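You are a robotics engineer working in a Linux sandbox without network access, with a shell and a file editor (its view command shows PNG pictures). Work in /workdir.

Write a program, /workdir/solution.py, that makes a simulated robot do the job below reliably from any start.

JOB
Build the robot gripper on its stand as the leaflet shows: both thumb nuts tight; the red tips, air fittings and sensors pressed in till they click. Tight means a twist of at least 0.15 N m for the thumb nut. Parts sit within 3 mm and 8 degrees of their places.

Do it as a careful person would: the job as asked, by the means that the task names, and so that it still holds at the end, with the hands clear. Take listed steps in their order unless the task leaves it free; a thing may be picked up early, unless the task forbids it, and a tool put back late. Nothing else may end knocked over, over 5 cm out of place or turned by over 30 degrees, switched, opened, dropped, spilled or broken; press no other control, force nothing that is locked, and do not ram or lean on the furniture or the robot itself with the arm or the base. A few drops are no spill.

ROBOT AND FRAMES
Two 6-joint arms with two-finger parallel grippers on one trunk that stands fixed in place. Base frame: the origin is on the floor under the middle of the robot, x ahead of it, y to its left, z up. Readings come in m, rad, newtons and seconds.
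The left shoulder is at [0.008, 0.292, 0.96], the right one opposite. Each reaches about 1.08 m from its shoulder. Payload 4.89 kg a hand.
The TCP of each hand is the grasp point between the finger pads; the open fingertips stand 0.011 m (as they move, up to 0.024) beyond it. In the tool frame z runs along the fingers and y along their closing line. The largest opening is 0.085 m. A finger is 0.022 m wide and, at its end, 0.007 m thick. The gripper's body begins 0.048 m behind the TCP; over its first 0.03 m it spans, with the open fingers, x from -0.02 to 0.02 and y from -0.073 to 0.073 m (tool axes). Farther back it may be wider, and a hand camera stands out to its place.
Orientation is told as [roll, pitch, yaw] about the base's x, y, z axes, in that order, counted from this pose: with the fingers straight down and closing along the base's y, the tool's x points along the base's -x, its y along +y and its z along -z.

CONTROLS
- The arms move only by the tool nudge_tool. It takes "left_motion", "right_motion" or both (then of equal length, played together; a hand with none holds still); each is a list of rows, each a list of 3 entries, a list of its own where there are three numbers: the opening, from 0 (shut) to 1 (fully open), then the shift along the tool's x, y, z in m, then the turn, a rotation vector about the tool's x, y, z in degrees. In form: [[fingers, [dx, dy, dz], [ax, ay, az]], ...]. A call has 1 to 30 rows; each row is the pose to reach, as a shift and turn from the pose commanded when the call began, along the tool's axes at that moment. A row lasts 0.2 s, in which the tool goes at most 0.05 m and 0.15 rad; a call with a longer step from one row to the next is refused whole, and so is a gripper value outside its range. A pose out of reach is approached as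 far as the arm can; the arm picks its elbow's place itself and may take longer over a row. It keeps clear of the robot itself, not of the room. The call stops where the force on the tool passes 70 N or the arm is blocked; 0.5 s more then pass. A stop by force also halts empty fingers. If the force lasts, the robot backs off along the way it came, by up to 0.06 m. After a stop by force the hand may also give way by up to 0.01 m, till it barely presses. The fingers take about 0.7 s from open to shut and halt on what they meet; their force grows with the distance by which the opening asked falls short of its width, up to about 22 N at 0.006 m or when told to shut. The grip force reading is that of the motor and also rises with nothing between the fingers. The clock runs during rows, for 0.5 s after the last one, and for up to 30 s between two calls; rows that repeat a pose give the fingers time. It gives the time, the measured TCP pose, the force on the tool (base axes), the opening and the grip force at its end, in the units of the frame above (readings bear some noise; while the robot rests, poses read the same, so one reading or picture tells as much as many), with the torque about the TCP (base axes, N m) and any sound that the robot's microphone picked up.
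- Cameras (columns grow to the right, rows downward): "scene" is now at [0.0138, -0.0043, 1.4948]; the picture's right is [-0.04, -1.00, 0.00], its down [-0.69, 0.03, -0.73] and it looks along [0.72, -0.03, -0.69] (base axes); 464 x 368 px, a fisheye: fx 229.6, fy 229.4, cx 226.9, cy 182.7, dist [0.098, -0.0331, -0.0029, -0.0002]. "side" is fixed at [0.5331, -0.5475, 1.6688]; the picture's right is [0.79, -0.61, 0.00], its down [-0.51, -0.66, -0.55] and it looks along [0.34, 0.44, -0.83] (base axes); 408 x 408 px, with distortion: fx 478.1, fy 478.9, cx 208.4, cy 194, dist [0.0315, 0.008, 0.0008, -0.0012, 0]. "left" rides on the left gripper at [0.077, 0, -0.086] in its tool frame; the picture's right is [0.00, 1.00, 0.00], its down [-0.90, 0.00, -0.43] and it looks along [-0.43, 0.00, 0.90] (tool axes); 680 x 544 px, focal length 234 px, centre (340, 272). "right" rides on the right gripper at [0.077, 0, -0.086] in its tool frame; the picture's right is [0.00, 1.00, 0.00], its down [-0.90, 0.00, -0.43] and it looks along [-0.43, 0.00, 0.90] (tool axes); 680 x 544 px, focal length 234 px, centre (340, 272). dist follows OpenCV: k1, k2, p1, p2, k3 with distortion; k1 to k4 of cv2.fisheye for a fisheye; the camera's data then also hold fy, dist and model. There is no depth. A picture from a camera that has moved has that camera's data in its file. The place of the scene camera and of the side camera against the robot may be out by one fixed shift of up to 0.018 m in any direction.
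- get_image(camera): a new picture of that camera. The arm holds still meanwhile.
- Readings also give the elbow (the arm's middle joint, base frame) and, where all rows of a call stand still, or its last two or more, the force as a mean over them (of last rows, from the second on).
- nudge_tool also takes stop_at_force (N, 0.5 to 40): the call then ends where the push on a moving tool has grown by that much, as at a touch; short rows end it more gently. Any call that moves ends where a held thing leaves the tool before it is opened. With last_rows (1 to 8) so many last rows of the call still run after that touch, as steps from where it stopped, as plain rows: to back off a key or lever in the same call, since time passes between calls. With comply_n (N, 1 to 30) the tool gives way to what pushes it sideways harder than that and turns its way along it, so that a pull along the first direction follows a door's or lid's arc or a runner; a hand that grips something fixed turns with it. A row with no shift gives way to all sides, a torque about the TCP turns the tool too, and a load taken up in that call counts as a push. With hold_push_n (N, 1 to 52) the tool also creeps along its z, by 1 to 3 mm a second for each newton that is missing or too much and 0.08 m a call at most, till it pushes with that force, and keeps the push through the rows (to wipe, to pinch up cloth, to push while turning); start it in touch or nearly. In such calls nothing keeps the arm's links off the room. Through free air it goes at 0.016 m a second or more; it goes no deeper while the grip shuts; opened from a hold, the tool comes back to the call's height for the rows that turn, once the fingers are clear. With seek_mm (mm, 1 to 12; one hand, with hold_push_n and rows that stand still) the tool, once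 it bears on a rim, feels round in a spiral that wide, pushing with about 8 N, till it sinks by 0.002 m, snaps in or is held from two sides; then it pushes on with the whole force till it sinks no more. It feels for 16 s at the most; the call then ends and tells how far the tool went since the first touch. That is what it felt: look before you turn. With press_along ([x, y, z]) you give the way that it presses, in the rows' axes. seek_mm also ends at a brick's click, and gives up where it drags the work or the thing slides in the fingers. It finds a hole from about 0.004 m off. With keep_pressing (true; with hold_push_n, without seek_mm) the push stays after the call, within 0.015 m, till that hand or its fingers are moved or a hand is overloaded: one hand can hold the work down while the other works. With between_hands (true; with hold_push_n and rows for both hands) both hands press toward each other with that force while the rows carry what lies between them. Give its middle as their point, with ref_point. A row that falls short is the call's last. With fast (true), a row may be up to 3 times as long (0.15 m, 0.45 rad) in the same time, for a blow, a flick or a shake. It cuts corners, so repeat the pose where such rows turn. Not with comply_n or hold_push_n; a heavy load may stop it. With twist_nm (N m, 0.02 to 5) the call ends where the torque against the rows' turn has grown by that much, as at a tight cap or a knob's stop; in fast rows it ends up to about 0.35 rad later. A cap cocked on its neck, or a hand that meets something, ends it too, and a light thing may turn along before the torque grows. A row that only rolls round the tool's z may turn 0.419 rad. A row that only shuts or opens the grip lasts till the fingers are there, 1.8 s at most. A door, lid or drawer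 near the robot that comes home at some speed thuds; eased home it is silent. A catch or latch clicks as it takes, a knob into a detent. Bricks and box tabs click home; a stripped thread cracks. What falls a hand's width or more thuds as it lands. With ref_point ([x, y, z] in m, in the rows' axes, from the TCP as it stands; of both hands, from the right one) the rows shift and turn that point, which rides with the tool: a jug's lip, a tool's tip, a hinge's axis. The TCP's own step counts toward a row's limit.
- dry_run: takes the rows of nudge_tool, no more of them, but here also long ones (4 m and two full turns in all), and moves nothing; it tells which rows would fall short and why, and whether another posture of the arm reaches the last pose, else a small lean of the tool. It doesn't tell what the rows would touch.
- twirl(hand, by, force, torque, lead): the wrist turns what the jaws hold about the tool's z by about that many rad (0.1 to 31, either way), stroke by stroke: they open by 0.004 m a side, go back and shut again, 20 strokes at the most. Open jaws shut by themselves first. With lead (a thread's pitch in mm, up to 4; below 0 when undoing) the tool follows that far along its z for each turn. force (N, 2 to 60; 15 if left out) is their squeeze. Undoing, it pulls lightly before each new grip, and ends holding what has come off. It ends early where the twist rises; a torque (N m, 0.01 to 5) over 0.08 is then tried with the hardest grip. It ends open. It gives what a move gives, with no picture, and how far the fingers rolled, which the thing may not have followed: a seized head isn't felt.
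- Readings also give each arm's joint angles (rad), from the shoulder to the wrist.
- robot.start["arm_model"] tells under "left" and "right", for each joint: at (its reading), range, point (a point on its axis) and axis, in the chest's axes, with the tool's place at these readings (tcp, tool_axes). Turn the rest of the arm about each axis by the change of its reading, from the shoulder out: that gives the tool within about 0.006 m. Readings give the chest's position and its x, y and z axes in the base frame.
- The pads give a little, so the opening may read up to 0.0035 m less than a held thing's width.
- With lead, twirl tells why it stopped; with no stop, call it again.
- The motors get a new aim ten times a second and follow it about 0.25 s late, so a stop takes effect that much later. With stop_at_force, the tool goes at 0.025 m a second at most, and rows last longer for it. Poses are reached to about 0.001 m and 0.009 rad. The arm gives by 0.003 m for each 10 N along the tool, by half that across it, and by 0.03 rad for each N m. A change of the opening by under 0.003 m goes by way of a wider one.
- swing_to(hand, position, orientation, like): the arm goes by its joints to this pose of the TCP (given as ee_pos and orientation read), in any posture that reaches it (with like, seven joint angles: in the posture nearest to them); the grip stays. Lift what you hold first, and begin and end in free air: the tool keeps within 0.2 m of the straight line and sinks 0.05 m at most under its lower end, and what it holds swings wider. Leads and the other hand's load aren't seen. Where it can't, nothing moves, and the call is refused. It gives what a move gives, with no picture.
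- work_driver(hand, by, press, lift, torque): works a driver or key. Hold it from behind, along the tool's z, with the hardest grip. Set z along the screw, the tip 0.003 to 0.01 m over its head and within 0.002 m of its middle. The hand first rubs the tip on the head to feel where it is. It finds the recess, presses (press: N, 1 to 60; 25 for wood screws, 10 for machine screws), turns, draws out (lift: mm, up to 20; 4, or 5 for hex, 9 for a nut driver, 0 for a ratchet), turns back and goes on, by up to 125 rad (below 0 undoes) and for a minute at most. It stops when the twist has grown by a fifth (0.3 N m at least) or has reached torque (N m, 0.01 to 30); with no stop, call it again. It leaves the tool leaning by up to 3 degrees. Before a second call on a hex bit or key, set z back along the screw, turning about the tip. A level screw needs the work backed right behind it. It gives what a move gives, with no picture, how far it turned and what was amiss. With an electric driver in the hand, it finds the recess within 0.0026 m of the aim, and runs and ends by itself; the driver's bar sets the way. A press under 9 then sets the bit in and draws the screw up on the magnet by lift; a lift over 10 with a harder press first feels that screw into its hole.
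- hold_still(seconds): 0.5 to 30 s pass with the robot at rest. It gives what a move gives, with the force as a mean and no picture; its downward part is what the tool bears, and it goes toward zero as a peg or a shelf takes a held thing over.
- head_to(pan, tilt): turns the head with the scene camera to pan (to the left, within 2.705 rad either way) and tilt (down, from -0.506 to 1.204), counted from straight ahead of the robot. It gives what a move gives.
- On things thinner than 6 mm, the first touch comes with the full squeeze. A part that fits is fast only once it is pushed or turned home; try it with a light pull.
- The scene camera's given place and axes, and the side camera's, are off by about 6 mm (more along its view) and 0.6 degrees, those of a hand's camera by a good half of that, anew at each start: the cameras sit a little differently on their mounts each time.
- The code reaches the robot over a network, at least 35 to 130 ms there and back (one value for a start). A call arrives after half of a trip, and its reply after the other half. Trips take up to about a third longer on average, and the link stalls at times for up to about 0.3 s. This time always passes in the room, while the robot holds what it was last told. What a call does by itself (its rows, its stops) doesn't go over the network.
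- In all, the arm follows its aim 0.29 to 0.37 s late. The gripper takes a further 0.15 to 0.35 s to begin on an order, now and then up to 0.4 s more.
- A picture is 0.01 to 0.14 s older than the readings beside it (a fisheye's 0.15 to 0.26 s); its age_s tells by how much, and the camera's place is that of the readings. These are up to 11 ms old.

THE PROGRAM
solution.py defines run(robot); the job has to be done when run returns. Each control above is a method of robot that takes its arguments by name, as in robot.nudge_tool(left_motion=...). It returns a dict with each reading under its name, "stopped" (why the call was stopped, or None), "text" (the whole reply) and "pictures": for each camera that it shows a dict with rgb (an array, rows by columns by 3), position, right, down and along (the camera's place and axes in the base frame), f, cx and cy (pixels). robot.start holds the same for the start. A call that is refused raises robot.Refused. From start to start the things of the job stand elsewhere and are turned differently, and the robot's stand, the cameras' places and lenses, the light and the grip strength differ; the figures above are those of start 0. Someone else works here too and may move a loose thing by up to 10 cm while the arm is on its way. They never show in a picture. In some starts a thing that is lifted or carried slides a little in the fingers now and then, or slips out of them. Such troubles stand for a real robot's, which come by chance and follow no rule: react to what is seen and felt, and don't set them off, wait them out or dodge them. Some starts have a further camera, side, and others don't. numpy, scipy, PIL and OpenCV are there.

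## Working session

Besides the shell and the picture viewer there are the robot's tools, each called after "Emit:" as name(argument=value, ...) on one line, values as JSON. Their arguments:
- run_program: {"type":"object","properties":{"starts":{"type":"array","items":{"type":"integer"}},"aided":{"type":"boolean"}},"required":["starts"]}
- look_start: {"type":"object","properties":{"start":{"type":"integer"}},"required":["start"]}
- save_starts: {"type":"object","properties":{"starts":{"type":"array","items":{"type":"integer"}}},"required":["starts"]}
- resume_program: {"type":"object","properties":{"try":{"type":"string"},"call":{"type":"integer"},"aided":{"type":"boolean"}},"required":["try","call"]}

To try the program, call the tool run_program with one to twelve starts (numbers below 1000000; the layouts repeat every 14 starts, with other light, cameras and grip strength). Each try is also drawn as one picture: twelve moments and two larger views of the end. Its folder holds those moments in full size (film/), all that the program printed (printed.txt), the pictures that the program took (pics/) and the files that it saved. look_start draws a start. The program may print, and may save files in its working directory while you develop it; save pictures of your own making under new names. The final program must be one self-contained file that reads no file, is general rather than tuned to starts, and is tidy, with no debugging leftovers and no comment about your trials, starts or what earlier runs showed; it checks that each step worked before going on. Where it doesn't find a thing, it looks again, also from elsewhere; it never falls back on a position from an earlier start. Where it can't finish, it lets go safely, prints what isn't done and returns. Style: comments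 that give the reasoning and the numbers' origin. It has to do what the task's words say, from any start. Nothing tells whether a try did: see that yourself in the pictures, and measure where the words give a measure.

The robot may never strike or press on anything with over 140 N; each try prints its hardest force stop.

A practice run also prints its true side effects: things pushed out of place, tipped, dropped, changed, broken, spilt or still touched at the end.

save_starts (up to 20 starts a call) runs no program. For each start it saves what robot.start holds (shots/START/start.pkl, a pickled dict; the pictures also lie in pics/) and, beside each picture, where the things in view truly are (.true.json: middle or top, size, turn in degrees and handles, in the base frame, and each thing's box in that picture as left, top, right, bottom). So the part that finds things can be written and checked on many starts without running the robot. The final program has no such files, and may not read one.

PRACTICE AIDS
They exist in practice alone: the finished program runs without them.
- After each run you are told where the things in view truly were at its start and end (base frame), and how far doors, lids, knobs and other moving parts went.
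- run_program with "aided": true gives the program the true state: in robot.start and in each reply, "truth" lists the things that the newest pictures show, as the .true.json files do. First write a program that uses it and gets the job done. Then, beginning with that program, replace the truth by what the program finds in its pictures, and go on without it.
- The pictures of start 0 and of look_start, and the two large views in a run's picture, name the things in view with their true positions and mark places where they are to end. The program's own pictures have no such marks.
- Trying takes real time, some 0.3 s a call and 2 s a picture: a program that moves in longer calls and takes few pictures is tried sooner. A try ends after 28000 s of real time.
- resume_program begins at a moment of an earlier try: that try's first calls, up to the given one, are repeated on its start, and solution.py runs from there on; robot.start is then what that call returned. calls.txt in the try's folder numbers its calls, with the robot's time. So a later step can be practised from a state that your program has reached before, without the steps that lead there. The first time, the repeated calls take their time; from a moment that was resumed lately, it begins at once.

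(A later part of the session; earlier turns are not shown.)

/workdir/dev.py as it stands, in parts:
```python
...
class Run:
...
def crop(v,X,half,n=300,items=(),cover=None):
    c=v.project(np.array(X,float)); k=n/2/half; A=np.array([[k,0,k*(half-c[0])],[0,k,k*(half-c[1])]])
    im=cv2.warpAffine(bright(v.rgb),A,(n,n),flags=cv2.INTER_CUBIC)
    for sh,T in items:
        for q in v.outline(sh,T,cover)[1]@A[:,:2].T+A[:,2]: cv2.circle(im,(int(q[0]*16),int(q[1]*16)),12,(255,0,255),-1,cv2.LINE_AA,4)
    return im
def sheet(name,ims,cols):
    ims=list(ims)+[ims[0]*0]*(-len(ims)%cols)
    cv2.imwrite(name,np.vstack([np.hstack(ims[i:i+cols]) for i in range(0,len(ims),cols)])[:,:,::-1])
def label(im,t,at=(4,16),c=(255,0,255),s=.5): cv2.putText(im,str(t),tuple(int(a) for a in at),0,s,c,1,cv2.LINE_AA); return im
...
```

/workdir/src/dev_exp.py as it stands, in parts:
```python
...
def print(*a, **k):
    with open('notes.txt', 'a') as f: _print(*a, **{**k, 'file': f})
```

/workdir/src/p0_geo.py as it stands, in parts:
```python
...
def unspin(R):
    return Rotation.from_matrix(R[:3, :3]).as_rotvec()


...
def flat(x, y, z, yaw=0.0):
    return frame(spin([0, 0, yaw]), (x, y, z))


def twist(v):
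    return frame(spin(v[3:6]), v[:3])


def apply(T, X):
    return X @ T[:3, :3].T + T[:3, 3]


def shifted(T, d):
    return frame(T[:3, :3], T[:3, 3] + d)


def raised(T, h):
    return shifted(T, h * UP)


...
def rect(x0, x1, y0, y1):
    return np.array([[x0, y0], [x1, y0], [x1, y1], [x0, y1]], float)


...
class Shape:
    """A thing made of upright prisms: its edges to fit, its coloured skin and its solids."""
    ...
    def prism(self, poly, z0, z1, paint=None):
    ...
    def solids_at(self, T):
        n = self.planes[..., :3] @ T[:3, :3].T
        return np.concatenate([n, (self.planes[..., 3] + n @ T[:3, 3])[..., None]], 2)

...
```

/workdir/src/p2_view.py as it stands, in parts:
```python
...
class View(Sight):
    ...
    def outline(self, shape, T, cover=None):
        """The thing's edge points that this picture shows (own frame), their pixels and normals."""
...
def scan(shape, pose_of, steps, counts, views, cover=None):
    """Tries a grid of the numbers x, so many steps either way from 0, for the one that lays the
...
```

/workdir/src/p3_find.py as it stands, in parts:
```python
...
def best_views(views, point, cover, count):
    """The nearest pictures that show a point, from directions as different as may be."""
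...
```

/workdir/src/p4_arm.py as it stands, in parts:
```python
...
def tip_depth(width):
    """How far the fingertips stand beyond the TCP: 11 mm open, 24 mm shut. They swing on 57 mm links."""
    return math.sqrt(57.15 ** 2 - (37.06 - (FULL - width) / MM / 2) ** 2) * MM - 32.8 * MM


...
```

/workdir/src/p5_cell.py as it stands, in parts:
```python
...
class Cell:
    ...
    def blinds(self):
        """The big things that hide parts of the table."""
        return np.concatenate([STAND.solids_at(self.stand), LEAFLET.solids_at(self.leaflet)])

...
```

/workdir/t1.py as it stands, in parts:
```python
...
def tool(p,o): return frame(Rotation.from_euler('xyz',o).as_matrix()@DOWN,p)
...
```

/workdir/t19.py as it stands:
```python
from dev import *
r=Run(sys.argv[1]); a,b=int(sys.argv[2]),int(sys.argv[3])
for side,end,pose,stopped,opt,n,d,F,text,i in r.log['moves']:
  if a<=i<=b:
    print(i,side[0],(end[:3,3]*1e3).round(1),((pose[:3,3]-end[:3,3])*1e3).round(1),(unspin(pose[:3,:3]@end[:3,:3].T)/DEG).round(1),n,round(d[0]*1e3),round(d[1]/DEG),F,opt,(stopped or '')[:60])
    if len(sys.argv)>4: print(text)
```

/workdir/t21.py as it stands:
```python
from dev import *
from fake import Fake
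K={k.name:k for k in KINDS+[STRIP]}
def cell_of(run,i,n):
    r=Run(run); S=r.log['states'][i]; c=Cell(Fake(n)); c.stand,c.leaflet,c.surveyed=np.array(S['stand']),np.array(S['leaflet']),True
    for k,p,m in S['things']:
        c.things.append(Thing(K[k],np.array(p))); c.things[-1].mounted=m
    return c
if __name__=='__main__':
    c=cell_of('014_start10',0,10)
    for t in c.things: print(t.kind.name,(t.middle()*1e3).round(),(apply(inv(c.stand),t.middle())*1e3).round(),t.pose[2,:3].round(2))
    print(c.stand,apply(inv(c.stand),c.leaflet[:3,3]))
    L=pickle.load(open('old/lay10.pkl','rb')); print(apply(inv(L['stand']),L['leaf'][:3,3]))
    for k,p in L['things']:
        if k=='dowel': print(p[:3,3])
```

```bash
cd /workdir && python3 t19.py 014_start3 318 324 | cut -c1-150; python3 t19.py 014_start3 323 323 1 | head -12; python3 - <<'E'
from dev import *
for run in ('014_start7','014_start3','014_start1'):
    r=Run(run); M=r.log['moves']
    for j,(side,end,pose,stopped,opt,n,d,F,text,i) in enumerate(M):
        e=(pose[:3,3]-end[:3,3])*1e3
        if norm(e)>4.5 and not opt and not stopped:
            nx=[m for m in M[j+1:] if m[0]==side][:1]
            print(run[4:],i,side[0],e.round(1),n,round(d[0]*1e3),'prev opt',M[j-1][4],M[j-2][4],'next',[((m[2][:3,3]-m[1][:3,3])*1e3).round(1) for m in nx])
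E
```

```text
318 l [854.8 139.9 910.5] [ 0.  -0.6 -1.5] [-0.2 -0.1  0.3] 2 9 0 [ 0.   0.1 -0.7] [] 
319 l [854.8 139.9 903.5] [-0.8 -0.7  2.9] [-0.2 -0.1  0.3] 7 7 0 [ 0.  -0.4  0.1] ['stop_at_force'] stopped in row 7 (left hand): the force on the to
320 l [854.  139.2 906.4] [ 1.4  0.  -0.3] [-0.1 -0.2 -0.6] 3 0 0 [-0.9 -0.3  7.4] ['hold_push_n', 'seek_mm', 'press_along'] 
321 l [855.4 139.2 906.1] [ 0.2 -0.2 -0.2] [-0.2 -0.5 -0.1] 8 0 0 [ 0.6  0.  21.7] ['hold_push_n', 'press_along'] 
322 l [855.6 139.  905.9] [0.1 0.1 0.5] [0. 0. 0.] 1 0 0 [-0.4 -0.9 -0.3] [] 
323 l [855.6 139.  946. ] [  3.1   1.2 -14.8] [ 0.   0.5 -0. ] 1 40 0 [-0.3  0.2  0. ] [] 
324 l [858.7 140.2 931.3] [0.  0.  0.3] [ 0.   0.5 -0. ] 1 0 0 [-0.7 -0.9 -0.2] [] 
323 l [855.6 139.  946. ] [  3.1   1.2 -14.8] [ 0.   0.5 -0. ] 1 40 0 [-0.3  0.2  0. ] [] 
t: 1047.7
left_ee_pos: [0.8587, 0.1402, 0.9313]
left_orientation: [0.0, -0.005, -1.574]
left_wrist_force: [-0.3, 0.2, 0.0]
left_wrist_torque: [0.01, -0.02, 0.0]
left_width: 0.0303
left_grip_force: 0.0
left_joint angles: [0.176, 0.946, 0.0, 0.714, 1.662, 1.566, -1.398]
left_elbow: [0.3975, 0.3496, 1.2092]
right_ee_pos: [0.4612, -0.4506, 1.0992]
right_orientation: [0.0, 0.0, 0.002]
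start7 69 r [ 2.   0.8 -5.1] 1 40 prev opt [] ['hold_push_n', 'press_along'] next [array([ 0.4,  0.7, -0. ])]
start7 137 l [-0.7 -0.9 -4.9] 1 40 prev opt [] ['hold_push_n', 'press_along'] next [array([0.4, 0.7, 0.8])]
start7 153 l [-0.7 -0.2 -5.2] 1 40 prev opt [] ['hold_push_n', 'press_along'] next [array([-0.3,  1.4,  1.3])]
start7 198 l [-2.5  0.2 -5.1] 1 40 prev opt [] ['hold_push_n', 'press_along'] next [array([ 0.5, -0.4,  0.1])]
start7 216 l [ 0.2  0.  -5.4] 1 40 prev opt [] ['hold_push_n', 'press_along'] next [array([0.2, 0.2, 1.1])]
start7 232 l [ 1.3  0.1 -4.9] 1 40 prev opt [] ['hold_push_n', 'press_along'] next [array([ 0.1, -1. , -0.2])]
start7 236 r [-2.   0.3 -6.6] 19 646 prev opt [] [] next [array([1.2, 0. , 1.3])]
start7 317 l [  0.4   0.2 -10.2] 1 40 prev opt [] ['hold_push_n', 'press_along'] next [array([-0.7, -0.5,  0.8])]
start7 333 l [ -1.5   0.2 -10.1] 1 40 prev opt [] ['hold_push_n', 'press_along'] next [array([-0.3,  0.3, -0.2])]
start7 336 l [2.9 2.  5.6] 11 426 prev opt [] [] next [array([-5.1, -0.4, -2.5])]
start7 349 r [ -1.    0.9 -10.2] 1 40 prev opt [] ['hold_push_n', 'press_along'] next [array([ 0.4, -1.2,  0. ])]
start7 353 l [-5.1 -0.4 -2.5] 11 409 prev opt [] [] next [array([ 0.9,  0.1, -0.4])]
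start7 358 l [ 1.7 -1.5 -4.2] 17 330 prev opt [] [] next [array([ 1.5, -0.7, -2.2])]
start7 365 l [ -0.4  -1.8 -10.9] 1 40 prev opt [] ['hold_push_n', 'press_along'] next [array([ 0.3,  1.2, -0.1])]
start7 369 r [-4.   2.5  3.8] 17 681 prev opt [] [] next [array([ 0.4, -1.5, -2.9])]
start7 374 r [ 2.  -0.6 -4.7] 11 177 prev opt [] [] next [array([-0.9,  0.1,  0.7])]
start7 382 r [ -0.8   0.1 -10.2] 1 40 prev opt [] ['hold_push_n', 'press_along'] next [array([-0.2,  0.3, -0.1])]
start7 401 l [-1.6  0.2 -8.5] 1 40 prev opt [] ['hold_push_n', 'press_along'] next [array([ 0.7, -0.3,  0.1])]
start3 30 r [-3.3  4.1  1.2] 10 394 prev opt [] [] next [array([0.5, 3.3, 0.9])]
start3 47 l [ 3.6 -2.1 -3.5] 8 287 prev opt [] [] next [array([-2.5,  4.4,  1.2])]
start3 49 l [-2.5  4.4  1.2] 11 425 prev opt [] [] next [array([-1.8,  0.7,  0.5])]
start3 65 l [-0.9  0.3 -5. ] 1 40 prev opt [] ['hold_push_n', 'press_along'] next [array([-0. ,  2.3,  0.3])]
start3 80 l [ 1.9 -1.8 -5.5] 1 40 prev opt [] ['hold_push_n', 'press_along'] next [array([-1. , -0.7,  1.4])]
start3 145 l [-1.2  0.8 -6.7] 1 40 prev opt [] ['hold_push_n', 'press_along'] next [array([ 0.1, -0.8,  2. ])]
start3 193 l [-1.2  0.1 -5.3] 1 40 prev opt [] ['hold_push_n', 'press_along'] next [array([ 1.9, -1.5, -0.2])]
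start3 196 l [ 0.7 -4.7  2.2] 13 534 prev opt [] [] next [array([ 1.9,  5.2, -2.1])]
start3 213 l [ 1.9  5.2 -2.1] 15 594 prev opt [] [] next [array([ 0.7, -2.7, -0.6])]
start3 241 l [-1.6  0.3 -6.1] 1 40 prev opt [] ['hold_push_n', 'press_along'] next [array([ 0.1, -0.2,  1.3])]
start3 262 l [-1.  -5.  -0.6] 9 342 prev opt [] [] next [array([1.1, 3.9, 1.4])]
start3 292 l [-1.2  0.1 -4.4] 1 40 prev opt [] ['hold_push_n', 'press_along'] next [array([ 0.3, -0.2, -2.5])]
start3 323 l [  3.1   1.2 -14.8] 1 40 prev opt [] ['hold_push_n', 'press_along'] next [array([0. , 0. , 0.3])]
start3 333 l [-0.2  3.9 -2.9] 7 186 prev opt [] [] next [array([-3.6, -1.2,  3.9])]
start3 335 l [-3.6 -1.2  3.9] 6 205 prev opt [] [] next [array([ 2.5, -0.2, -3.3])]
start3 349 r [-1.2  3.4  3.4] 15 589 prev opt [] [] next [array([ 0.7, -2.6, -1.5])]
start1 66 l [ 0.5  1.1 -6. ] 1 40 prev opt [] ['hold_push_n', 'press_along'] next [array([-0.3, -0. ,  1.4])]
start1 82 l [ 1.7  0.7 -4.8] 1 40 prev opt [] ['hold_push_n', 'press_along'] next [array([-0.1,  0.6, -0.6])]
start1 99 l [-0.9  0.  -4.4] 1 40 prev opt [] ['hold_push_n', 'press_along'] next [array([-0.1, -0.5, -2.7])]
start1 160 l [ 1.1  1.  -5.4] 1 40 prev opt [] ['hold_push_n', 'press_along'] next [array([0.2, 0. , 1.4])]
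start1 175 l [-1.   1.6 -5.4] 1 40 prev opt [] ['hold_push_n', 'press_along'] next [array([ 0.6, -0.7,  0.7])]
start1 191 l [ 0.3 -1.2 -5. ] 1 40 prev opt [] ['hold_push_n', 'press_along'] next [array([-0.2,  0.5,  0.6])]
```

```bash
cd /workdir
cat > t23.py <<'E'
from t21 import *
def fingers(tool,width):
    half, tip = width / MM / 2 + 0.3, tip_depth(width) / MM
    f = Shape()
    for a in (-1, 1): f.prism(rect(-12, 12, *sorted((a * half, a * (half + 16)))), tip - 70, tip+.5)
    return f.solids_at(tool)
res={}
for run,n in (('014_start7',7),('014_start3',3),('014_start1',1)):
    r=Run(run)
    for (i,k,H) in r.log['held']:
        v=r[i]; kind=K[k]; out=[]
        for d in ([0,0,0],[0,.004,0],[.003,0,0],[0,0,.12]):   # pretend that the reckoned hold is wrong by d
            pivot=flat(*apply(H,kind.middle)); H0=pivot@twist([-d[0],0,-d[1],0,-d[2],0])@inv(pivot)@H
            def pose_of(x): return v.tool@pivot@twist([x[0],x[3],x[1],0,x[2],0])@inv(pivot)@H0
            cover=fingers(v.tool,v.width)
            x=scan(kind.shape,pose_of,[.001,.001,.04,.001],[4,7,4,0],[v],cover)
            x,m=fit(kind.shape,pose_of,x,[.002,.002,.05,.0005],[v],(3,2,2),cover)
            T=pose_of(x); e=(apply(inv(v.tool)@T,np.zeros(3))-H[:3,3])*1e3
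            out.append(f'{e[0]:5.1f}{e[2]:5.1f}{unspin((inv(v.tool)@T)@inv(H))[1]/DEG:5.1f} {m:.2f}')
        res.setdefault(k,[]).append(f'{n} {i:2d} '+' | '.join(out))
for k,l in res.items():
    for s in l: print(f'{k[:7]:8}',s)
E
python3 t23.py
```

```text
dowel    7 25  -3.2 -2.9  3.7 0.49 |   6.8-11.1 10.5 0.65 |  -6.3  1.2  4.8 0.53 |   1.8 -9.4-14.8 0.59
dowel    7 28  -0.7  0.1 -1.6 0.75 |   0.4 -1.8 -2.2 0.72 |  -0.6  0.0 -1.6 0.75 |   0.3 -1.7 -2.2 0.73
dowel    3 25  -2.5  4.0  6.8 0.64 |  -3.1-10.7 10.2 0.55 |  -3.2  5.1  7.1 0.65 |  -1.5  1.2  3.4 0.60
dowel    3 28  -0.8 -3.1 -8.9 0.75 |  -0.5 -3.7 -9.1 0.76 |  -0.7 -3.3 -9.0 0.75 |   0.7 -7.3-13.0 0.75
dowel    1 25  -0.7  0.9 -1.5 0.81 |  -1.7  2.6 -1.0 0.83 |  -2.0  3.4 -0.5 0.83 |  -1.2  1.8 -1.2 0.83
dowel    1 28   2.5 -8.3-10.3 0.73 |   2.7-11.7  6.0 0.64 |   0.2 -7.5  9.8 0.53 |   1.4 -8.1-13.5 0.66
adapter  7 31  -0.7  5.1  0.6 0.80 |  -0.7  5.0  0.6 0.80 |  -0.7  5.1  0.6 0.80 |  -0.7  5.1  0.6 0.80
adapter  3 31  -0.1  0.5  0.1 0.68 |  -0.1  0.5  0.1 0.68 |  -0.1  0.5  0.1 0.68 |  -0.1  0.5  0.1 0.68
adapter  3 34  -1.2  0.0 -0.0 0.74 |  -1.2  0.0 -0.0 0.74 |  -1.2  0.0 -0.0 0.74 |  -1.2  0.0 -0.0 0.74
adapter  1 31  -0.4  0.1 -0.0 0.76 |  -0.4  0.1 -0.0 0.76 |  -0.4  0.1 -0.0 0.76 |  -0.5  0.2 -0.0 0.76
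housing  7 34  -0.2 -0.2  0.0 0.67 |  -0.2 -0.2  0.0 0.67 |  -0.2 -0.2  0.0 0.67 |  -0.2 -0.2  0.0 0.67
housing  3 37   0.1 -0.0 -0.5 0.62 |   0.1 -0.0 -0.5 0.62 |   0.1 -0.0 -0.5 0.62 |   0.1 -0.0 -0.5 0.62
housing  1 39  -0.2  0.1 -0.3 0.67 |  -0.2  0.1 -0.3 0.67 |  -0.2  0.1 -0.3 0.67 |  -0.2  0.1 -0.3 0.67
pinion   7 37   0.4 -1.7  0.5 0.78 |   0.6 -2.2  0.3 0.77 |   0.4 -1.7  0.5 0.77 |   0.4 -1.7  0.5 0.78
pinion   3 40  -0.7 -0.2 -0.6 0.76 |  -0.1 -0.8 -0.4 0.77 |  -0.7 -0.2 -0.7 0.76 |  -0.7 -0.2 -0.6 0.76
pinion   1 42   1.9 -3.4  4.8 0.74 |   1.5 -2.6  4.3 0.72 |   1.5 -2.8  3.6 0.73 |   1.1 -2.0  3.4 0.71
pinion   1 45   0.1 -0.5  0.1 0.77 |   0.1 -0.5  0.3 0.77 |  -0.9  1.4  1.4 0.74 |  -0.8  1.1  0.9 0.75
rack     7 40   1.1 -4.2  0.5 0.64 |   1.1 -4.2  0.5 0.64 |   1.2 -3.6  1.6 0.65 |  -2.3 -0.2 -4.3 0.68
rack     7 43   0.2 -0.4 -0.8 0.78 |   0.1 -0.4 -0.9 0.79 |   0.1 -0.5 -0.9 0.78 |   0.2 -0.4 -0.8 0.78
rack     7 46   0.4 -0.4  0.5 0.63 |   3.8 -3.6  8.3 0.62 |   0.5 -0.6  0.7 0.62 |   0.4 -0.4  0.3 0.64
rack     3 43   0.2 -0.1  0.9 0.70 |   0.4 -0.1  1.3 0.70 |   0.5 -0.2  1.5 0.69 |  -2.2  2.8  0.7 0.63
rack     3 46   3.6 -2.9  9.3 0.67 |   3.4 -2.8  9.3 0.67 |  -0.5  1.6  7.8 0.71 |  -0.9 -4.7 -4.5 0.57
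rack     1 48   3.6 -7.1 -1.6 0.53 |   5.0-10.8 -3.2 0.51 |   1.2 -1.4  0.2 0.59 |   3.6 -7.1 -1.6 0.53
rack     1 51   0.5 -5.3 10.0 0.62 |  -2.0-12.0 11.6 0.58 |   0.4 -5.2  9.8 0.62 |  -1.2 -5.8 -6.6 0.60
cover p  7 49   0.7 -1.4  0.3 0.82 |   0.7 -1.4  0.3 0.82 |   0.7 -1.4  0.3 0.82 |   0.7 -1.4  0.3 0.82
cover p  3 49   0.4 -1.0  0.1 0.74 |   0.4 -1.0  0.1 0.74 |   0.4 -1.0  0.1 0.74 |  -0.2 -0.8  0.4 0.63
collar   7 52   1.2 -1.5  5.6 0.78 |   0.9 -1.3  4.8 0.78 |   0.6 -0.8  5.3 0.78 |   0.4 -0.7  3.9 0.76
collar   7 55  -2.6  2.7  3.8 0.78 |  -2.2  2.2  4.1 0.79 |  -2.5  2.3 -1.8 0.78 |  -2.4  2.2 -1.3 0.79
collar   3 52  -0.1  3.4 12.0 0.77 |   0.6  2.2 11.6 0.78 |   0.9  1.9 11.7 0.78 |  -0.4  1.8  4.1 0.68
collar   3 55  -1.1  1.8  4.9 0.79 |  -1.5  2.3  5.1 0.79 |  -1.5  2.2  4.6 0.79 |  -1.6  2.2  4.2 0.79
collar   3 58  -2.4  3.4  3.7 0.79 |  -2.0  2.9  4.4 0.79 |  -1.9  2.8  4.0 0.79 |  -2.6  3.5  3.2 0.79
thumb n  7 58   0.4 -0.0  1.8 0.67 |   0.6 -0.4  1.7 0.68 |   0.4 -0.1  1.9 0.67 |   0.4 -0.0  1.8 0.67
thumb n  7 61   0.3 -0.8  1.1 0.75 |   0.3 -0.8  1.1 0.75 |   0.3 -0.8  1.1 0.75 |  -0.8  0.5  0.5 0.74
thumb n  3 61  -0.7  0.4  1.4 0.66 |  -0.5  0.1  1.4 0.67 |  -0.7  0.5  1.3 0.66 |  -0.4  0.1  1.5 0.66
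thumb n  3 64  -0.0  0.3  0.4 0.73 |  -0.0  0.3  0.4 0.73 |  -0.0  0.3  0.4 0.73 |  -0.8  1.2  0.1 0.72
finger   7 64  -1.4  4.4  4.2 0.70 |  -1.3  4.2  4.0 0.68 |  -1.4  4.6  4.3 0.69 |  -1.4  4.4  4.2 0.70
finger   7 67  -1.8  4.0  4.3 0.69 |  -1.8  4.1  4.4 0.69 |  -1.6  3.3  3.7 0.67 |  -1.8  3.7  3.9 0.68
finger   3 67  -0.7  2.4  2.6 0.68 |  -0.7  2.4  2.6 0.68 |  -0.7  2.2  2.2 0.66 |  -0.7  2.4  2.6 0.68
finger   3 70  -1.6  4.8  5.8 0.66 |  -1.3  3.9  4.8 0.63 |  -1.9  5.4  6.1 0.65 |  -1.5  4.5  5.4 0.65
red tip  7 70   0.1 -1.1 -2.5 0.86 |  -0.1 -0.9 -2.5 0.85 |   0.1 -1.2 -2.6 0.86 |   0.1 -1.1 -2.5 0.86
red tip  7 73   0.4  0.0  6.7 0.84 |   0.5 -0.2  6.7 0.85 |   0.6 -0.3  6.6 0.85 |  -0.0 -0.8 -0.9 0.84
red tip  3 73  -0.2 -0.6 -0.2 0.86 |  -0.1 -0.8 -0.3 0.86 |  -0.2 -0.6 -0.2 0.86 |  -0.2 -0.6 -0.2 0.86
air fit  7 76   2.1 -3.9 -0.5 0.53 |   2.1 -3.9 -0.5 0.53 |   1.1 -2.3 -0.0 0.54 |  -9.7 -2.0-16.5 0.56
air fit  7 79   1.8 -2.1  2.9 0.65 |   1.9 -2.1  2.9 0.65 |   1.7 -1.3  3.8 0.66 |   1.8 -2.1  2.9 0.65
sensor   7 82   1.3 -2.5 -1.1 0.60 |   1.5 -2.8 -1.1 0.59 |   1.3 -2.5 -1.1 0.60 |   1.6 -3.1 -1.5 0.59
sensor   7 85  -0.4  2.1 -1.6 0.67 |  -0.7  2.4 -1.7 0.68 |  -1.0  2.2 -2.2 0.66 |  -0.4  1.6 -1.9 0.68
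```

```bash
cd /workdir && cat > t24.py <<'E'
from t21 import *
res={}
for run,n in (('014_start7',7),('014_start3',3),('014_start1',1)):
    r=Run(run); mounted=[]; prev=None
    for (i,k,G,fin) in r.log['after']:
        if not fin: continue
        kind=K[k]; cover=np.concatenate([STAND.solids_at(r.stand)]+mounted); out=[]
        if k=='air fitting': G=raised(G,-.0015)
        for v in [r[i]]+([r[prev]] if prev else []):
            def pose_of(x): return G@twist(x)
            x,m=fit(kind.shape,pose_of,np.zeros(6),[.0005,.0005,.0005,.01,.01,.01 if kind.ways else 1e-5],[v],(3,2,2),cover)
            z=scan(kind.shape,lambda x:raised(G,x[0]+.008),[.001],[11],[v],cover)[0]+.008
            out.append(f'{m:.2f} n{len(v.outline(kind.shape,G,cover)[0]):3d} z{z*1e3:3.0f} {(x[:3]*1e3).round(1)}')
        res.setdefault(k,[]).append(f'{n} {i:2d} '+' | '.join(out)); mounted.append(kind.shape.solids_at(G)); prev=i
for k,l in res.items():
    for s in l: print(f'{k[:7]:8}',s)
E
python3 t24.py
```

```text
dowel    7 26 0.79 n 18 z  2 [0.  0.2 0. ]
dowel    7 29 0.55 n 42 z -1 [0.1 0.  0.1] | 0.21 n 42 z  4 [0.2 0.2 0.1]
dowel    3 26 0.74 n 42 z  0 [0.1 0.  0.1]
dowel    3 29 0.71 n 27 z 12 [0.1 0.5 0. ] | 0.25 n 42 z  3 [ 0.  -0.1 -0.1]
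dowel    1 26 0.65 n 42 z  0 [-0.1  0.6 -0.1]
dowel    1 29 0.76 n 16 z 15 [-0.1  0.2 -0. ] | 0.49 n 42 z -3 [-0.5  0.1 -0.1]
adapter  7 32 0.85 n192 z  1 [ 0.7 -0.9  0.6] | 0.47 n195 z  1 [0.6 0.8 0.2]
adapter  3 35 0.75 n192 z  1 [0.6 0.1 0.3] | 0.37 n189 z  8 [-0.2 -1.8 -0.7]
adapter  1 32 0.69 n192 z  1 [-0.6 -0.4  1. ] | 0.44 n187 z -3 [ 0.2 -1.4 -0.8]
housing  7 35 0.73 n536 z  1 [0.3 0.  0.6] | 0.22 n528 z  3 [ 0.4 -0.2  0.5]
housing  3 38 0.71 n533 z  1 [ 0.3 -0.3  0.2] | 0.20 n524 z  4 [-0.5 -0.3  0.6]
housing  1 40 0.71 n543 z  1 [0.6 0.2 0.1] | 0.20 n530 z  3 [-0.2 -0.1  0.7]
pinion   7 38 0.83 n 53 z  2 [0.5 0.3 0.2] | 0.22 n 53 z -3 [ 0.2 -0.2 -0. ]
pinion   3 41 0.52 n 53 z  2 [-0.4  0.6 -0.2] | 0.30 n 53 z  2 [ 0.5 -0.3  0.3]
pinion   1 46 0.62 n 53 z  2 [0.2 0.2 0.1] | 0.34 n 53 z -3 [-0.9 -0.3  0. ]
rack     7 41 0.64 n 75 z  1 [ 0.1 -0.   0.1] | 0.48 n 81 z  0 [-0.2  0.2  0.1]
rack     7 47 0.73 n 76 z  2 [0.3 0.3 0.2] | 0.35 n 81 z  6 [-0.1  0.9  0.3]
rack     3 44 0.63 n 74 z  5 [-0.4  0.3 -0.2] | 0.36 n 81 z 13 [0.2 0.6 0.4]
rack     3 47 0.61 n 75 z  0 [-0.2 -0.4 -0.1] | 0.32 n 81 z -3 [-0.3  0.3  0.2]
rack     1 49 0.52 n 75 z  1 [-0.1 -0.   0.1] | 0.38 n 81 z 13 [0.6 0.4 0.5]
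rack     1 52 0.62 n 75 z -2 [-0.1  0.1  0. ] | 0.40 n 81 z  0 [ 0.2 -0.4  0.2]
cover p  7 50 0.78 n261 z  2 [ 0.5 -0.5  1. ] | 0.61 n264 z -3 [-0.1  0.1 -0.5]
cover p  3 50 0.69 n261 z  1 [-0.1  0.6  0.9] | 0.43 n236 z -3 [-0.2 -0.2 -0.8]
collar   7 53 0.69 n 78 z  0 [ 0.  -0.9  0. ] | 0.18 n 81 z 17 [ 0.2  0.  -0. ]
collar   7 56 0.67 n 79 z  2 [0.3 0.2 0.2] | 0.00 n  0 z  8 [0. 0. 0.]
collar   3 56 0.58 n 78 z  1 [0.2 0.2 0.1] | 0.24 n 79 z -3 [ 0. -0. -0.]
collar   3 59 0.44 n 78 z  7 [-0.1  0.   0. ] | 0.00 n  0 z  8 [0. 0. 0.]
thumb n  7 59 0.79 n114 z  1 [ 0.1 -0.2  0.4] | 0.29 n121 z -3 [-0.2 -0.3  0.2]
thumb n  7 62 0.88 n114 z  1 [0.5 0.3 0.3] | 0.26 n131 z  0 [-0.5 -0.  -0.3]
thumb n  3 62 0.83 n114 z  1 [ 0.1 -0.2  0.4] | 0.30 n121 z -3 [-0.5  0.2 -0.2]
thumb n  3 65 0.83 n114 z  0 [ 0.  -0.   0.1] | 0.00 n  0 z  8 [0. 0. 0.]
finger   7 65 0.81 n215 z  0 [-0.1 -0.1  0.1] | 0.15 n266 z 10 [-0.3 -0.3 -0.1]
finger   7 68 0.70 n214 z  2 [ 0.3 -0.3  0.3] | 0.36 n211 z -3 [ 0.7 -0.4 -0.2]
finger   3 68 0.78 n202 z  1 [-0.1  0.1  0.1] | 0.15 n265 z 13 [-0.4  0.1 -0. ]
finger   3 71 0.63 n200 z  3 [-1.4 -0.5  0.6] | 0.39 n174 z -3 [ 0.4 -0.2  0.2]
red tip  7 71 0.30 n102 z 16 [-0.5  1.1 -0.2] | 0.33 n101 z  1 [ 0.3 -0.3  0.2]
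red tip  7 74 0.32 n102 z  3 [0.1 0.8 0. ] | 0.36 n104 z  0 [0.2 0.9 0.1]
air fit  7 77 0.75 n149 z  2 [0.2 0.2 0.3] | 0.55 n137 z -3 [ 0.6  0.5 -0.1]
air fit  7 80 0.72 n146 z  3 [ 0.5 -0.   0.4] | 0.00 n  0 z  8 [0. 0. 0.]
sensor   7 83 0.68 n171 z  2 [ 0.3 -0.   0.4] | 0.44 n104 z  1 [-0.   0.4  0. ]
sensor   7 86 0.73 n145 z  4 [ 0.4 -0.   0.3] | 0.00 n  0 z  8 [0. 0. 0.]
```

```bash
cd /workdir && cat > t25.py <<'E'
from t21 import *
r=Run('014_start1'); c=cell_of('014_start1',7,1); V=[r[i] for i in range(54,len(r))]
cov=[t for t in c.things if t.kind is COVER][0]; print(len(r),cov.pose[:3,3],[ (m[1][:3,3],m[2][:3,3]) for m in r.log['moves'] if m[9]==200])
ims=[]
for X in (cov.pose[:3,3],[.809,.238,.758]):
    for v in best_views(V,np.array(X),c.blinds(),4): ims.append(label(crop(v,X,100,330,[(COVER.shape,cov.pose)]),v.n))
sheet('v/a.png',ims,4)
E
python3 t25.py
```

```text
86 [0.685 0.25  0.752] [(array([0.855, 0.109, 0.877]), array([0.798, 0.157, 0.889]))]
```

View /workdir/v/a.png

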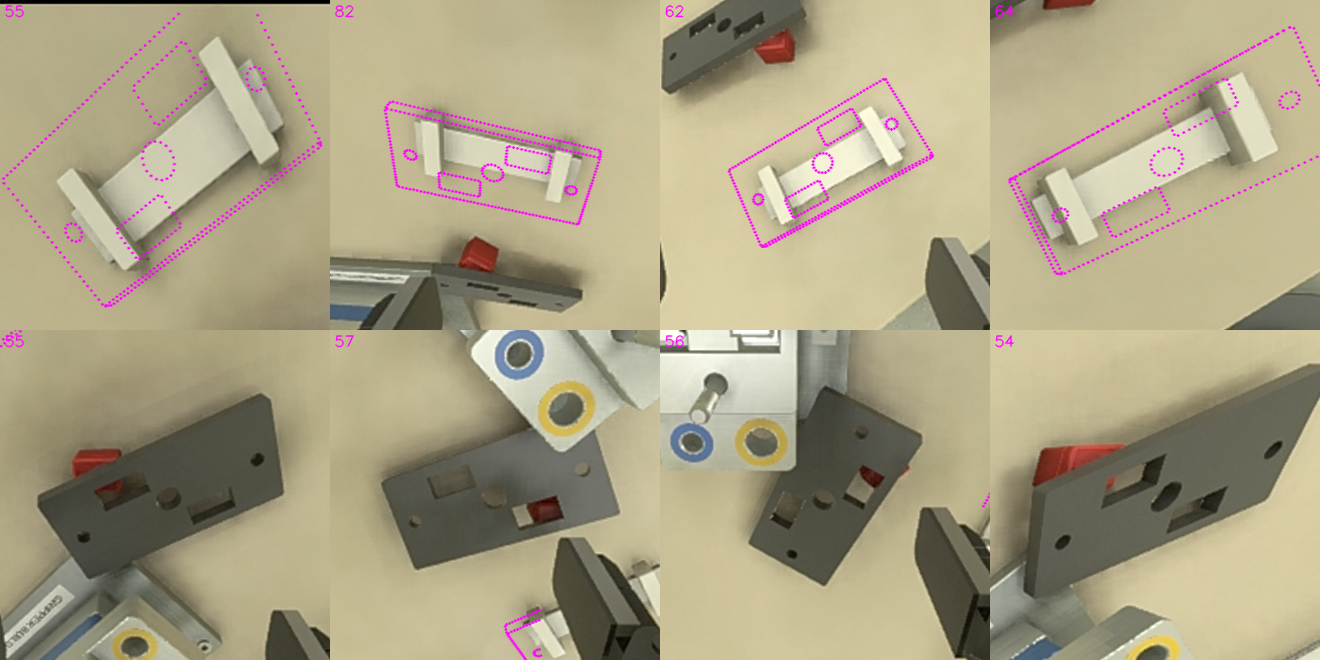

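```bash
cd /workdir && sed -n 52,92p runs/014_start1/notes.txt | cut -c1-200; cat > t26.py <<'E'
from t21 import *
ims=[]
for run,ids in (('014_start7',(25,40,52,64)),('014_start3',(46,28)),('014_start1',(48,51))):
    r=Run(run)
    for (i,k,H) in r.log['held']:
        if i in ids:
            v=r[i]; T=v.tool@H; ims.append(label(crop(v,apply(T,K[k].middle),60,330,[(K[k].shape,T)]),f'{run[4:]} {i}'))
r=Run('014_start1'); c=cell_of('014_start1',7,1); V=[r[i] for i in range(54,len(r))]
cov=[t for t in c.things if t.kind is COVER][0]; P=cov.pose.copy(); P[2,3]=.74
S=Shape(2).box(-49,49,-11,11,0,2,sides=False)
for a in (-1,1): S.box(38*a-4,38*a+4,-21,21,0,12)
for v in best_views(V,P[:3,3],c.blinds(),4): ims.append(label(crop(v,P[:3,3],80,330,[(S,P)]),v.n))
sheet('v/a.png',ims,4)
E
python3 t26.py
```

```text
[132] #### step 4 t 65.0 cpu 59.52
[132] == pinion left False 1.34 (0.0, -0.65, -7.5) 11.07
[135] hover 41 0.69 [ 0.19 -0.11  0.  ] 0.0
[136] down None [-0.3 -0.6 -0.1 -0.1  0.1  0.1]
[137] shut 11.9 [-0.3 -0.6  0.3 -0.1  0.1  0.1] [0.4 0.  1.8] 32.8
[140] above [-1.5 -0.2 12.8 -0.1 -0.  -0.1] [0.2 0.2 0.1] 11.9
[141] near [-0.4 -0.1  3.7 -0.1 -0.  -0.1]
[142] enter stopped in row 6: FORCE [ 0.1 -0.1  0.1 -0.1 -0.1 -0.1] [0.2 0.5 0.5]
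[146] == pinion left True 0.42 (0.0, 0.0, 0.0) 13.3
[148] hover 44 0.68 [-0.08 -0.02  0.  ] 0.0
[149] down None [ 1.1 -0.3  0.3  0.1  0.   0.2]
[150] shut 11.0 [ 1.1 -0.3  0.3  0.1  0.   0.2] [-0.2  0.4  0.5] 27.1
[153] above [-2.2 -2.  29.2 -0.1  0.  -0. ] [ 0.2 -0.3 -0.4] 11.0
[154] near [-0.5 -0.  20.6 -0.1  0.   0.1]
[155] enter None [ 1.   0.1 14.  -0.1  0.  -0. ] [-0.3 -0.3 -0.2]
[156] push None [ 0.9 -0.   4.7 -0.1  0.  -0. ] [-0.6 -0.5 -0.5] 
[157] push None [ 0.7 -0.4 -0.2 -0.1 -0.  -0. ] [-2.2  0.3  7.1] 
[158] push None [ 0.7 -0.4 -0.2 -0.1 -0.  -0. ] [-1.6  0.7  7.1] 
[162] #### step 5 t 65.0 cpu 65.32
[162] == rack left True 0.18 (0.0, 0.0, -4.0, 1.0) 16.8
[164] hover 47 0.7 [-0.34  0.23  0.  ] 0.32
[165] down None [-0.6  0.   1.5  0.3  0.  -0. ]
[166] shut 11.8 [-0.7  0.   1.5  0.3  0.  -0. ] [ 0.6  0.7 -0.5] 27.9
[169] above [ 0.3  0.9 23.1 -0.   0.1  0.1] [ 0.6 -0.6 -1. ] 11.8
[170] near [ 0.4  0.7 14.1 -0.   0.1  0.1]
[171] enter None [ 0.6  0.1  7.5 -0.   0.1  0.1] [-0.9  0.6 -0.6]
[172] push None [ 0.7 -0.1  0.1 -0.  -0.   0.1] [-0.5  0.2  4.2] 
[173] push None [ 0.8 -0.   0.   0.1  0.   0.1] [-1.9  0.5  6.1] 
[177] #### step 6 t 65.0 cpu 70.41
[177] == rack left True 0.19 (0.0, 0.0, -4.0) 16.8
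[179] hover 50 0.73 [-0.24 -0.38  0.  ] 0.98
[180] down None [ 1.1 -1.7  0.2 -0.2  0.2  0.2]
[181] shut 11.9 [ 1.1 -1.7  0.3 -0.2  0.2  0.2] [-0.2  0.1  0. ] 29.7
[185] above [-1.4 -0.2 22.  -0.3  0.  -0.2] [ 0.1 -0.2 -1.8] 11.9
[186] near [-1.2 -0.2 13.7 -0.3  0.  -0.2]
[187] enter None [ 0.8  0.4  9.   0.3 -0.  -0.1] [ 0.7  1.  -1.3]
[188] push None [ 0.8 -0.1 -0.1  0.1 -0.  -0.2] [-0.1  0.1  0.3] 
[189] push None [ 0.8 -0.2 -0.2 -0.  -0.1 -0.2] [-1.8  0.7  6.1] 
[193] #### step 7 t 65.0 cpu 72.98
[193] == cover plate left True 0.06 (0.0, 0.0, 0.0) 1.8
[195] hover 53 0.75 [ 0.35 -0.21  0.  ] 0.23
```

View /workdir/v/a.png

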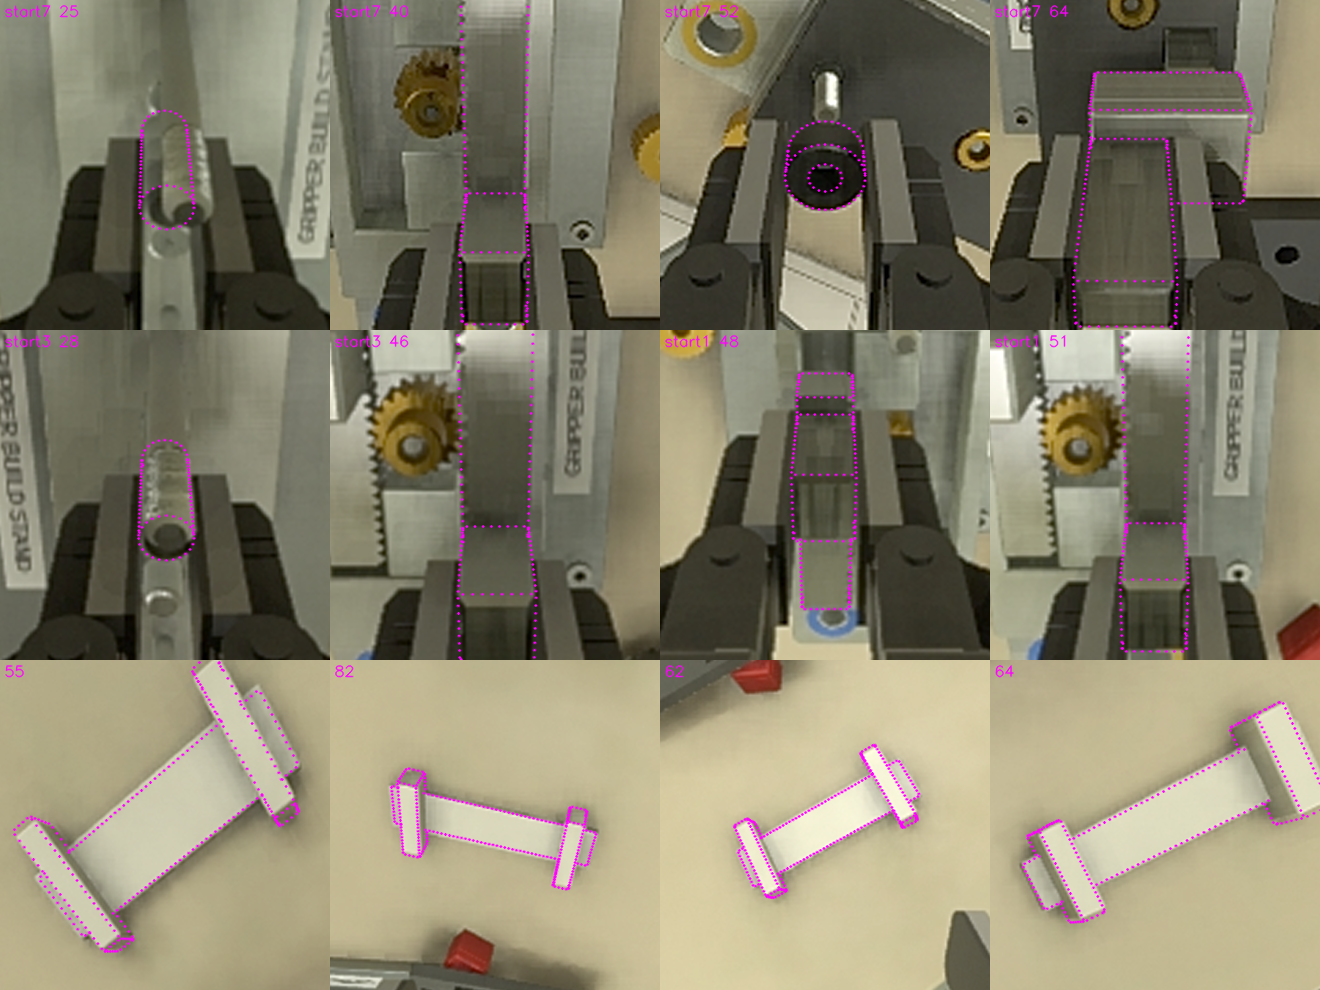

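```bash
cd /workdir && cat > t23.py <<'E'
from t21 import *
def fingers(tool,width):
    half, tip = width / MM / 2 + 0.3, tip_depth(width) / MM
    f = Shape()
    for a in (-1, 1): f.prism(rect(-12, 12, *sorted((a * half, a * (half + 16)))), tip - 70, tip+.5)
    return f.solids_at(tool)
res={}
for run,n in (('014_start7',7),('014_start3',3),('014_start1',1)):
    r=Run(run)
    for (i,k,H) in r.log['held']:
        v=r[i]; kind=K[k]; out=[]; cover=fingers(v.tool,v.width)
        for d in (0,.005):   # pretend that it slid by d
            T0=raised(v.tool@H,d); F=[]
            for s in (0,.003,.006,.009):
                x,m=fit(kind.shape,lambda x:shifted(T0,x),[0,0,-s],[.0004,.0004,.001],[v],(3,2,2),cover); F.append((m,-x[2]*1e3))
            b=max(F); out.append(f'{F[0][1]:5.1f} {F[0][0]:.2f} best {b[1]:5.1f} {b[0]-F[0][0]:.2f}')
        res.setdefault(k,[]).append(f'{n} {i:2d} '+' | '.join(out))
for k,l in res.items():
    for s in l: print(f'{k[:7]:8}',s)
E
python3 t23.py
```

```text
dowel    7 25   0.3 0.44 best   0.3 0.00 |  -0.3 0.44 best   5.7 0.01
dowel    7 28   0.2 0.73 best   0.2 0.00 |   0.1 0.60 best   5.5 0.13
dowel    3 25  -0.2 0.61 best  -0.2 0.00 |   0.2 0.47 best   5.0 0.13
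dowel    3 28   0.2 0.57 best   0.2 0.00 |  -0.3 0.62 best  -0.3 0.00
dowel    1 25   0.6 0.78 best   1.6 0.01 |   0.3 0.52 best   6.0 0.27
dowel    1 28   0.0 0.62 best   0.0 0.00 |   0.4 0.55 best   5.3 0.06
adapter  7 31   4.8 0.65 best   5.1 0.12 |   0.1 0.17 best  10.0 0.58
adapter  3 31   0.4 0.68 best   0.7 0.00 |   4.6 0.64 best   5.8 0.04
adapter  3 34  -0.1 0.72 best  -0.1 0.00 |  -0.2 0.22 best   4.9 0.51
adapter  1 31   0.1 0.76 best   0.1 0.00 |   1.6 0.36 best   5.1 0.39
housing  7 34  -0.2 0.66 best  -0.2 0.00 |   3.5 0.53 best   4.7 0.14
housing  3 37   0.0 0.62 best   0.0 0.00 |   2.5 0.35 best   4.9 0.27
housing  1 39   0.1 0.66 best   0.1 0.00 |   2.7 0.37 best   5.0 0.29
pinion   7 37  -1.1 0.77 best  -1.1 0.00 |   0.3 0.45 best   3.4 0.32
pinion   3 40  -0.7 0.76 best  -0.7 0.00 |   0.8 0.44 best   4.6 0.32
pinion   1 42  -0.5 0.67 best  -0.5 0.00 |   0.2 0.40 best   4.3 0.26
pinion   1 45  -0.4 0.77 best  -0.4 0.00 |   0.8 0.45 best   4.1 0.32
rack     7 40  -0.1 0.68 best  -0.1 0.00 |   0.0 0.55 best   5.1 0.13
rack     7 43  -0.0 0.77 best  -0.0 0.00 |   0.2 0.31 best   4.9 0.46
rack     7 46  -0.2 0.64 best  -0.2 0.00 |  -0.6 0.58 best   5.0 0.06
rack     3 43  -0.0 0.69 best  -0.0 0.00 |   1.0 0.62 best   5.1 0.07
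rack     3 46   0.1 0.62 best   0.6 0.00 |   1.8 0.57 best   5.3 0.06
rack     1 48  -0.2 0.57 best  -0.2 0.00 |   0.4 0.47 best   4.3 0.11
rack     1 51  -0.1 0.66 best  -0.1 0.00 |   0.9 0.60 best   5.3 0.05
cover p  7 49  -1.2 0.80 best  -1.2 0.00 |   3.4 0.59 best   3.8 0.21
cover p  3 49  -0.9 0.74 best  -0.9 0.00 |   3.6 0.55 best   4.2 0.19
collar   7 52  -0.2 0.73 best  -0.2 0.00 |  -0.6 0.40 best   5.0 0.33
collar   7 55  -0.4 0.74 best  -0.4 0.00 |   1.5 0.46 best   4.8 0.29
collar   3 52  -0.1 0.63 best  -0.1 0.00 |   1.1 0.58 best   5.7 0.04
collar   3 55   0.3 0.67 best   0.3 0.00 |  -0.3 0.31 best   5.5 0.37
collar   3 58   0.5 0.67 best   0.5 0.00 |   0.1 0.31 best   5.7 0.37
thumb n  7 58  -0.2 0.67 best  -0.2 0.00 |   0.4 0.25 best   4.4 0.42
thumb n  7 61  -0.5 0.76 best  -0.5 0.00 |  -0.5 0.35 best   4.1 0.41
thumb n  3 61  -0.5 0.64 best  -0.5 0.00 |  -0.7 0.34 best   4.7 0.31
thumb n  3 64   0.2 0.72 best   0.2 0.00 |   0.5 0.30 best   4.8 0.42
finger   7 64  -0.1 0.54 best  -0.1 0.00 |   1.7 0.46 best   5.0 0.07
finger   7 67  -0.5 0.58 best  -0.5 0.00 |   1.1 0.41 best   4.6 0.16
finger   3 67   0.1 0.62 best   0.1 0.00 |   1.4 0.41 best   5.2 0.21
finger   3 70   0.2 0.53 best   0.2 0.00 |   0.1 0.43 best   5.5 0.11
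red tip  7 70  -0.6 0.81 best  -0.6 0.00 |   1.6 0.61 best   4.1 0.22
red tip  7 73  -0.7 0.82 best  -0.7 0.00 |   1.6 0.60 best   3.9 0.23
red tip  3 73  -0.7 0.86 best  -0.7 0.00 |   1.1 0.56 best   4.0 0.29
air fit  7 76  -0.6 0.53 best  -0.6 0.00 |  -0.0 0.41 best   4.7 0.13
air fit  7 79  -1.3 0.64 best  -1.3 0.00 |  -0.1 0.49 best   3.2 0.16
sensor   7 82  -0.0 0.58 best  -0.0 0.00 |  -0.0 0.45 best   4.3 0.13
sensor   7 85   0.2 0.50 best   3.1 0.15 |  -0.4 0.47 best   7.6 0.20
```

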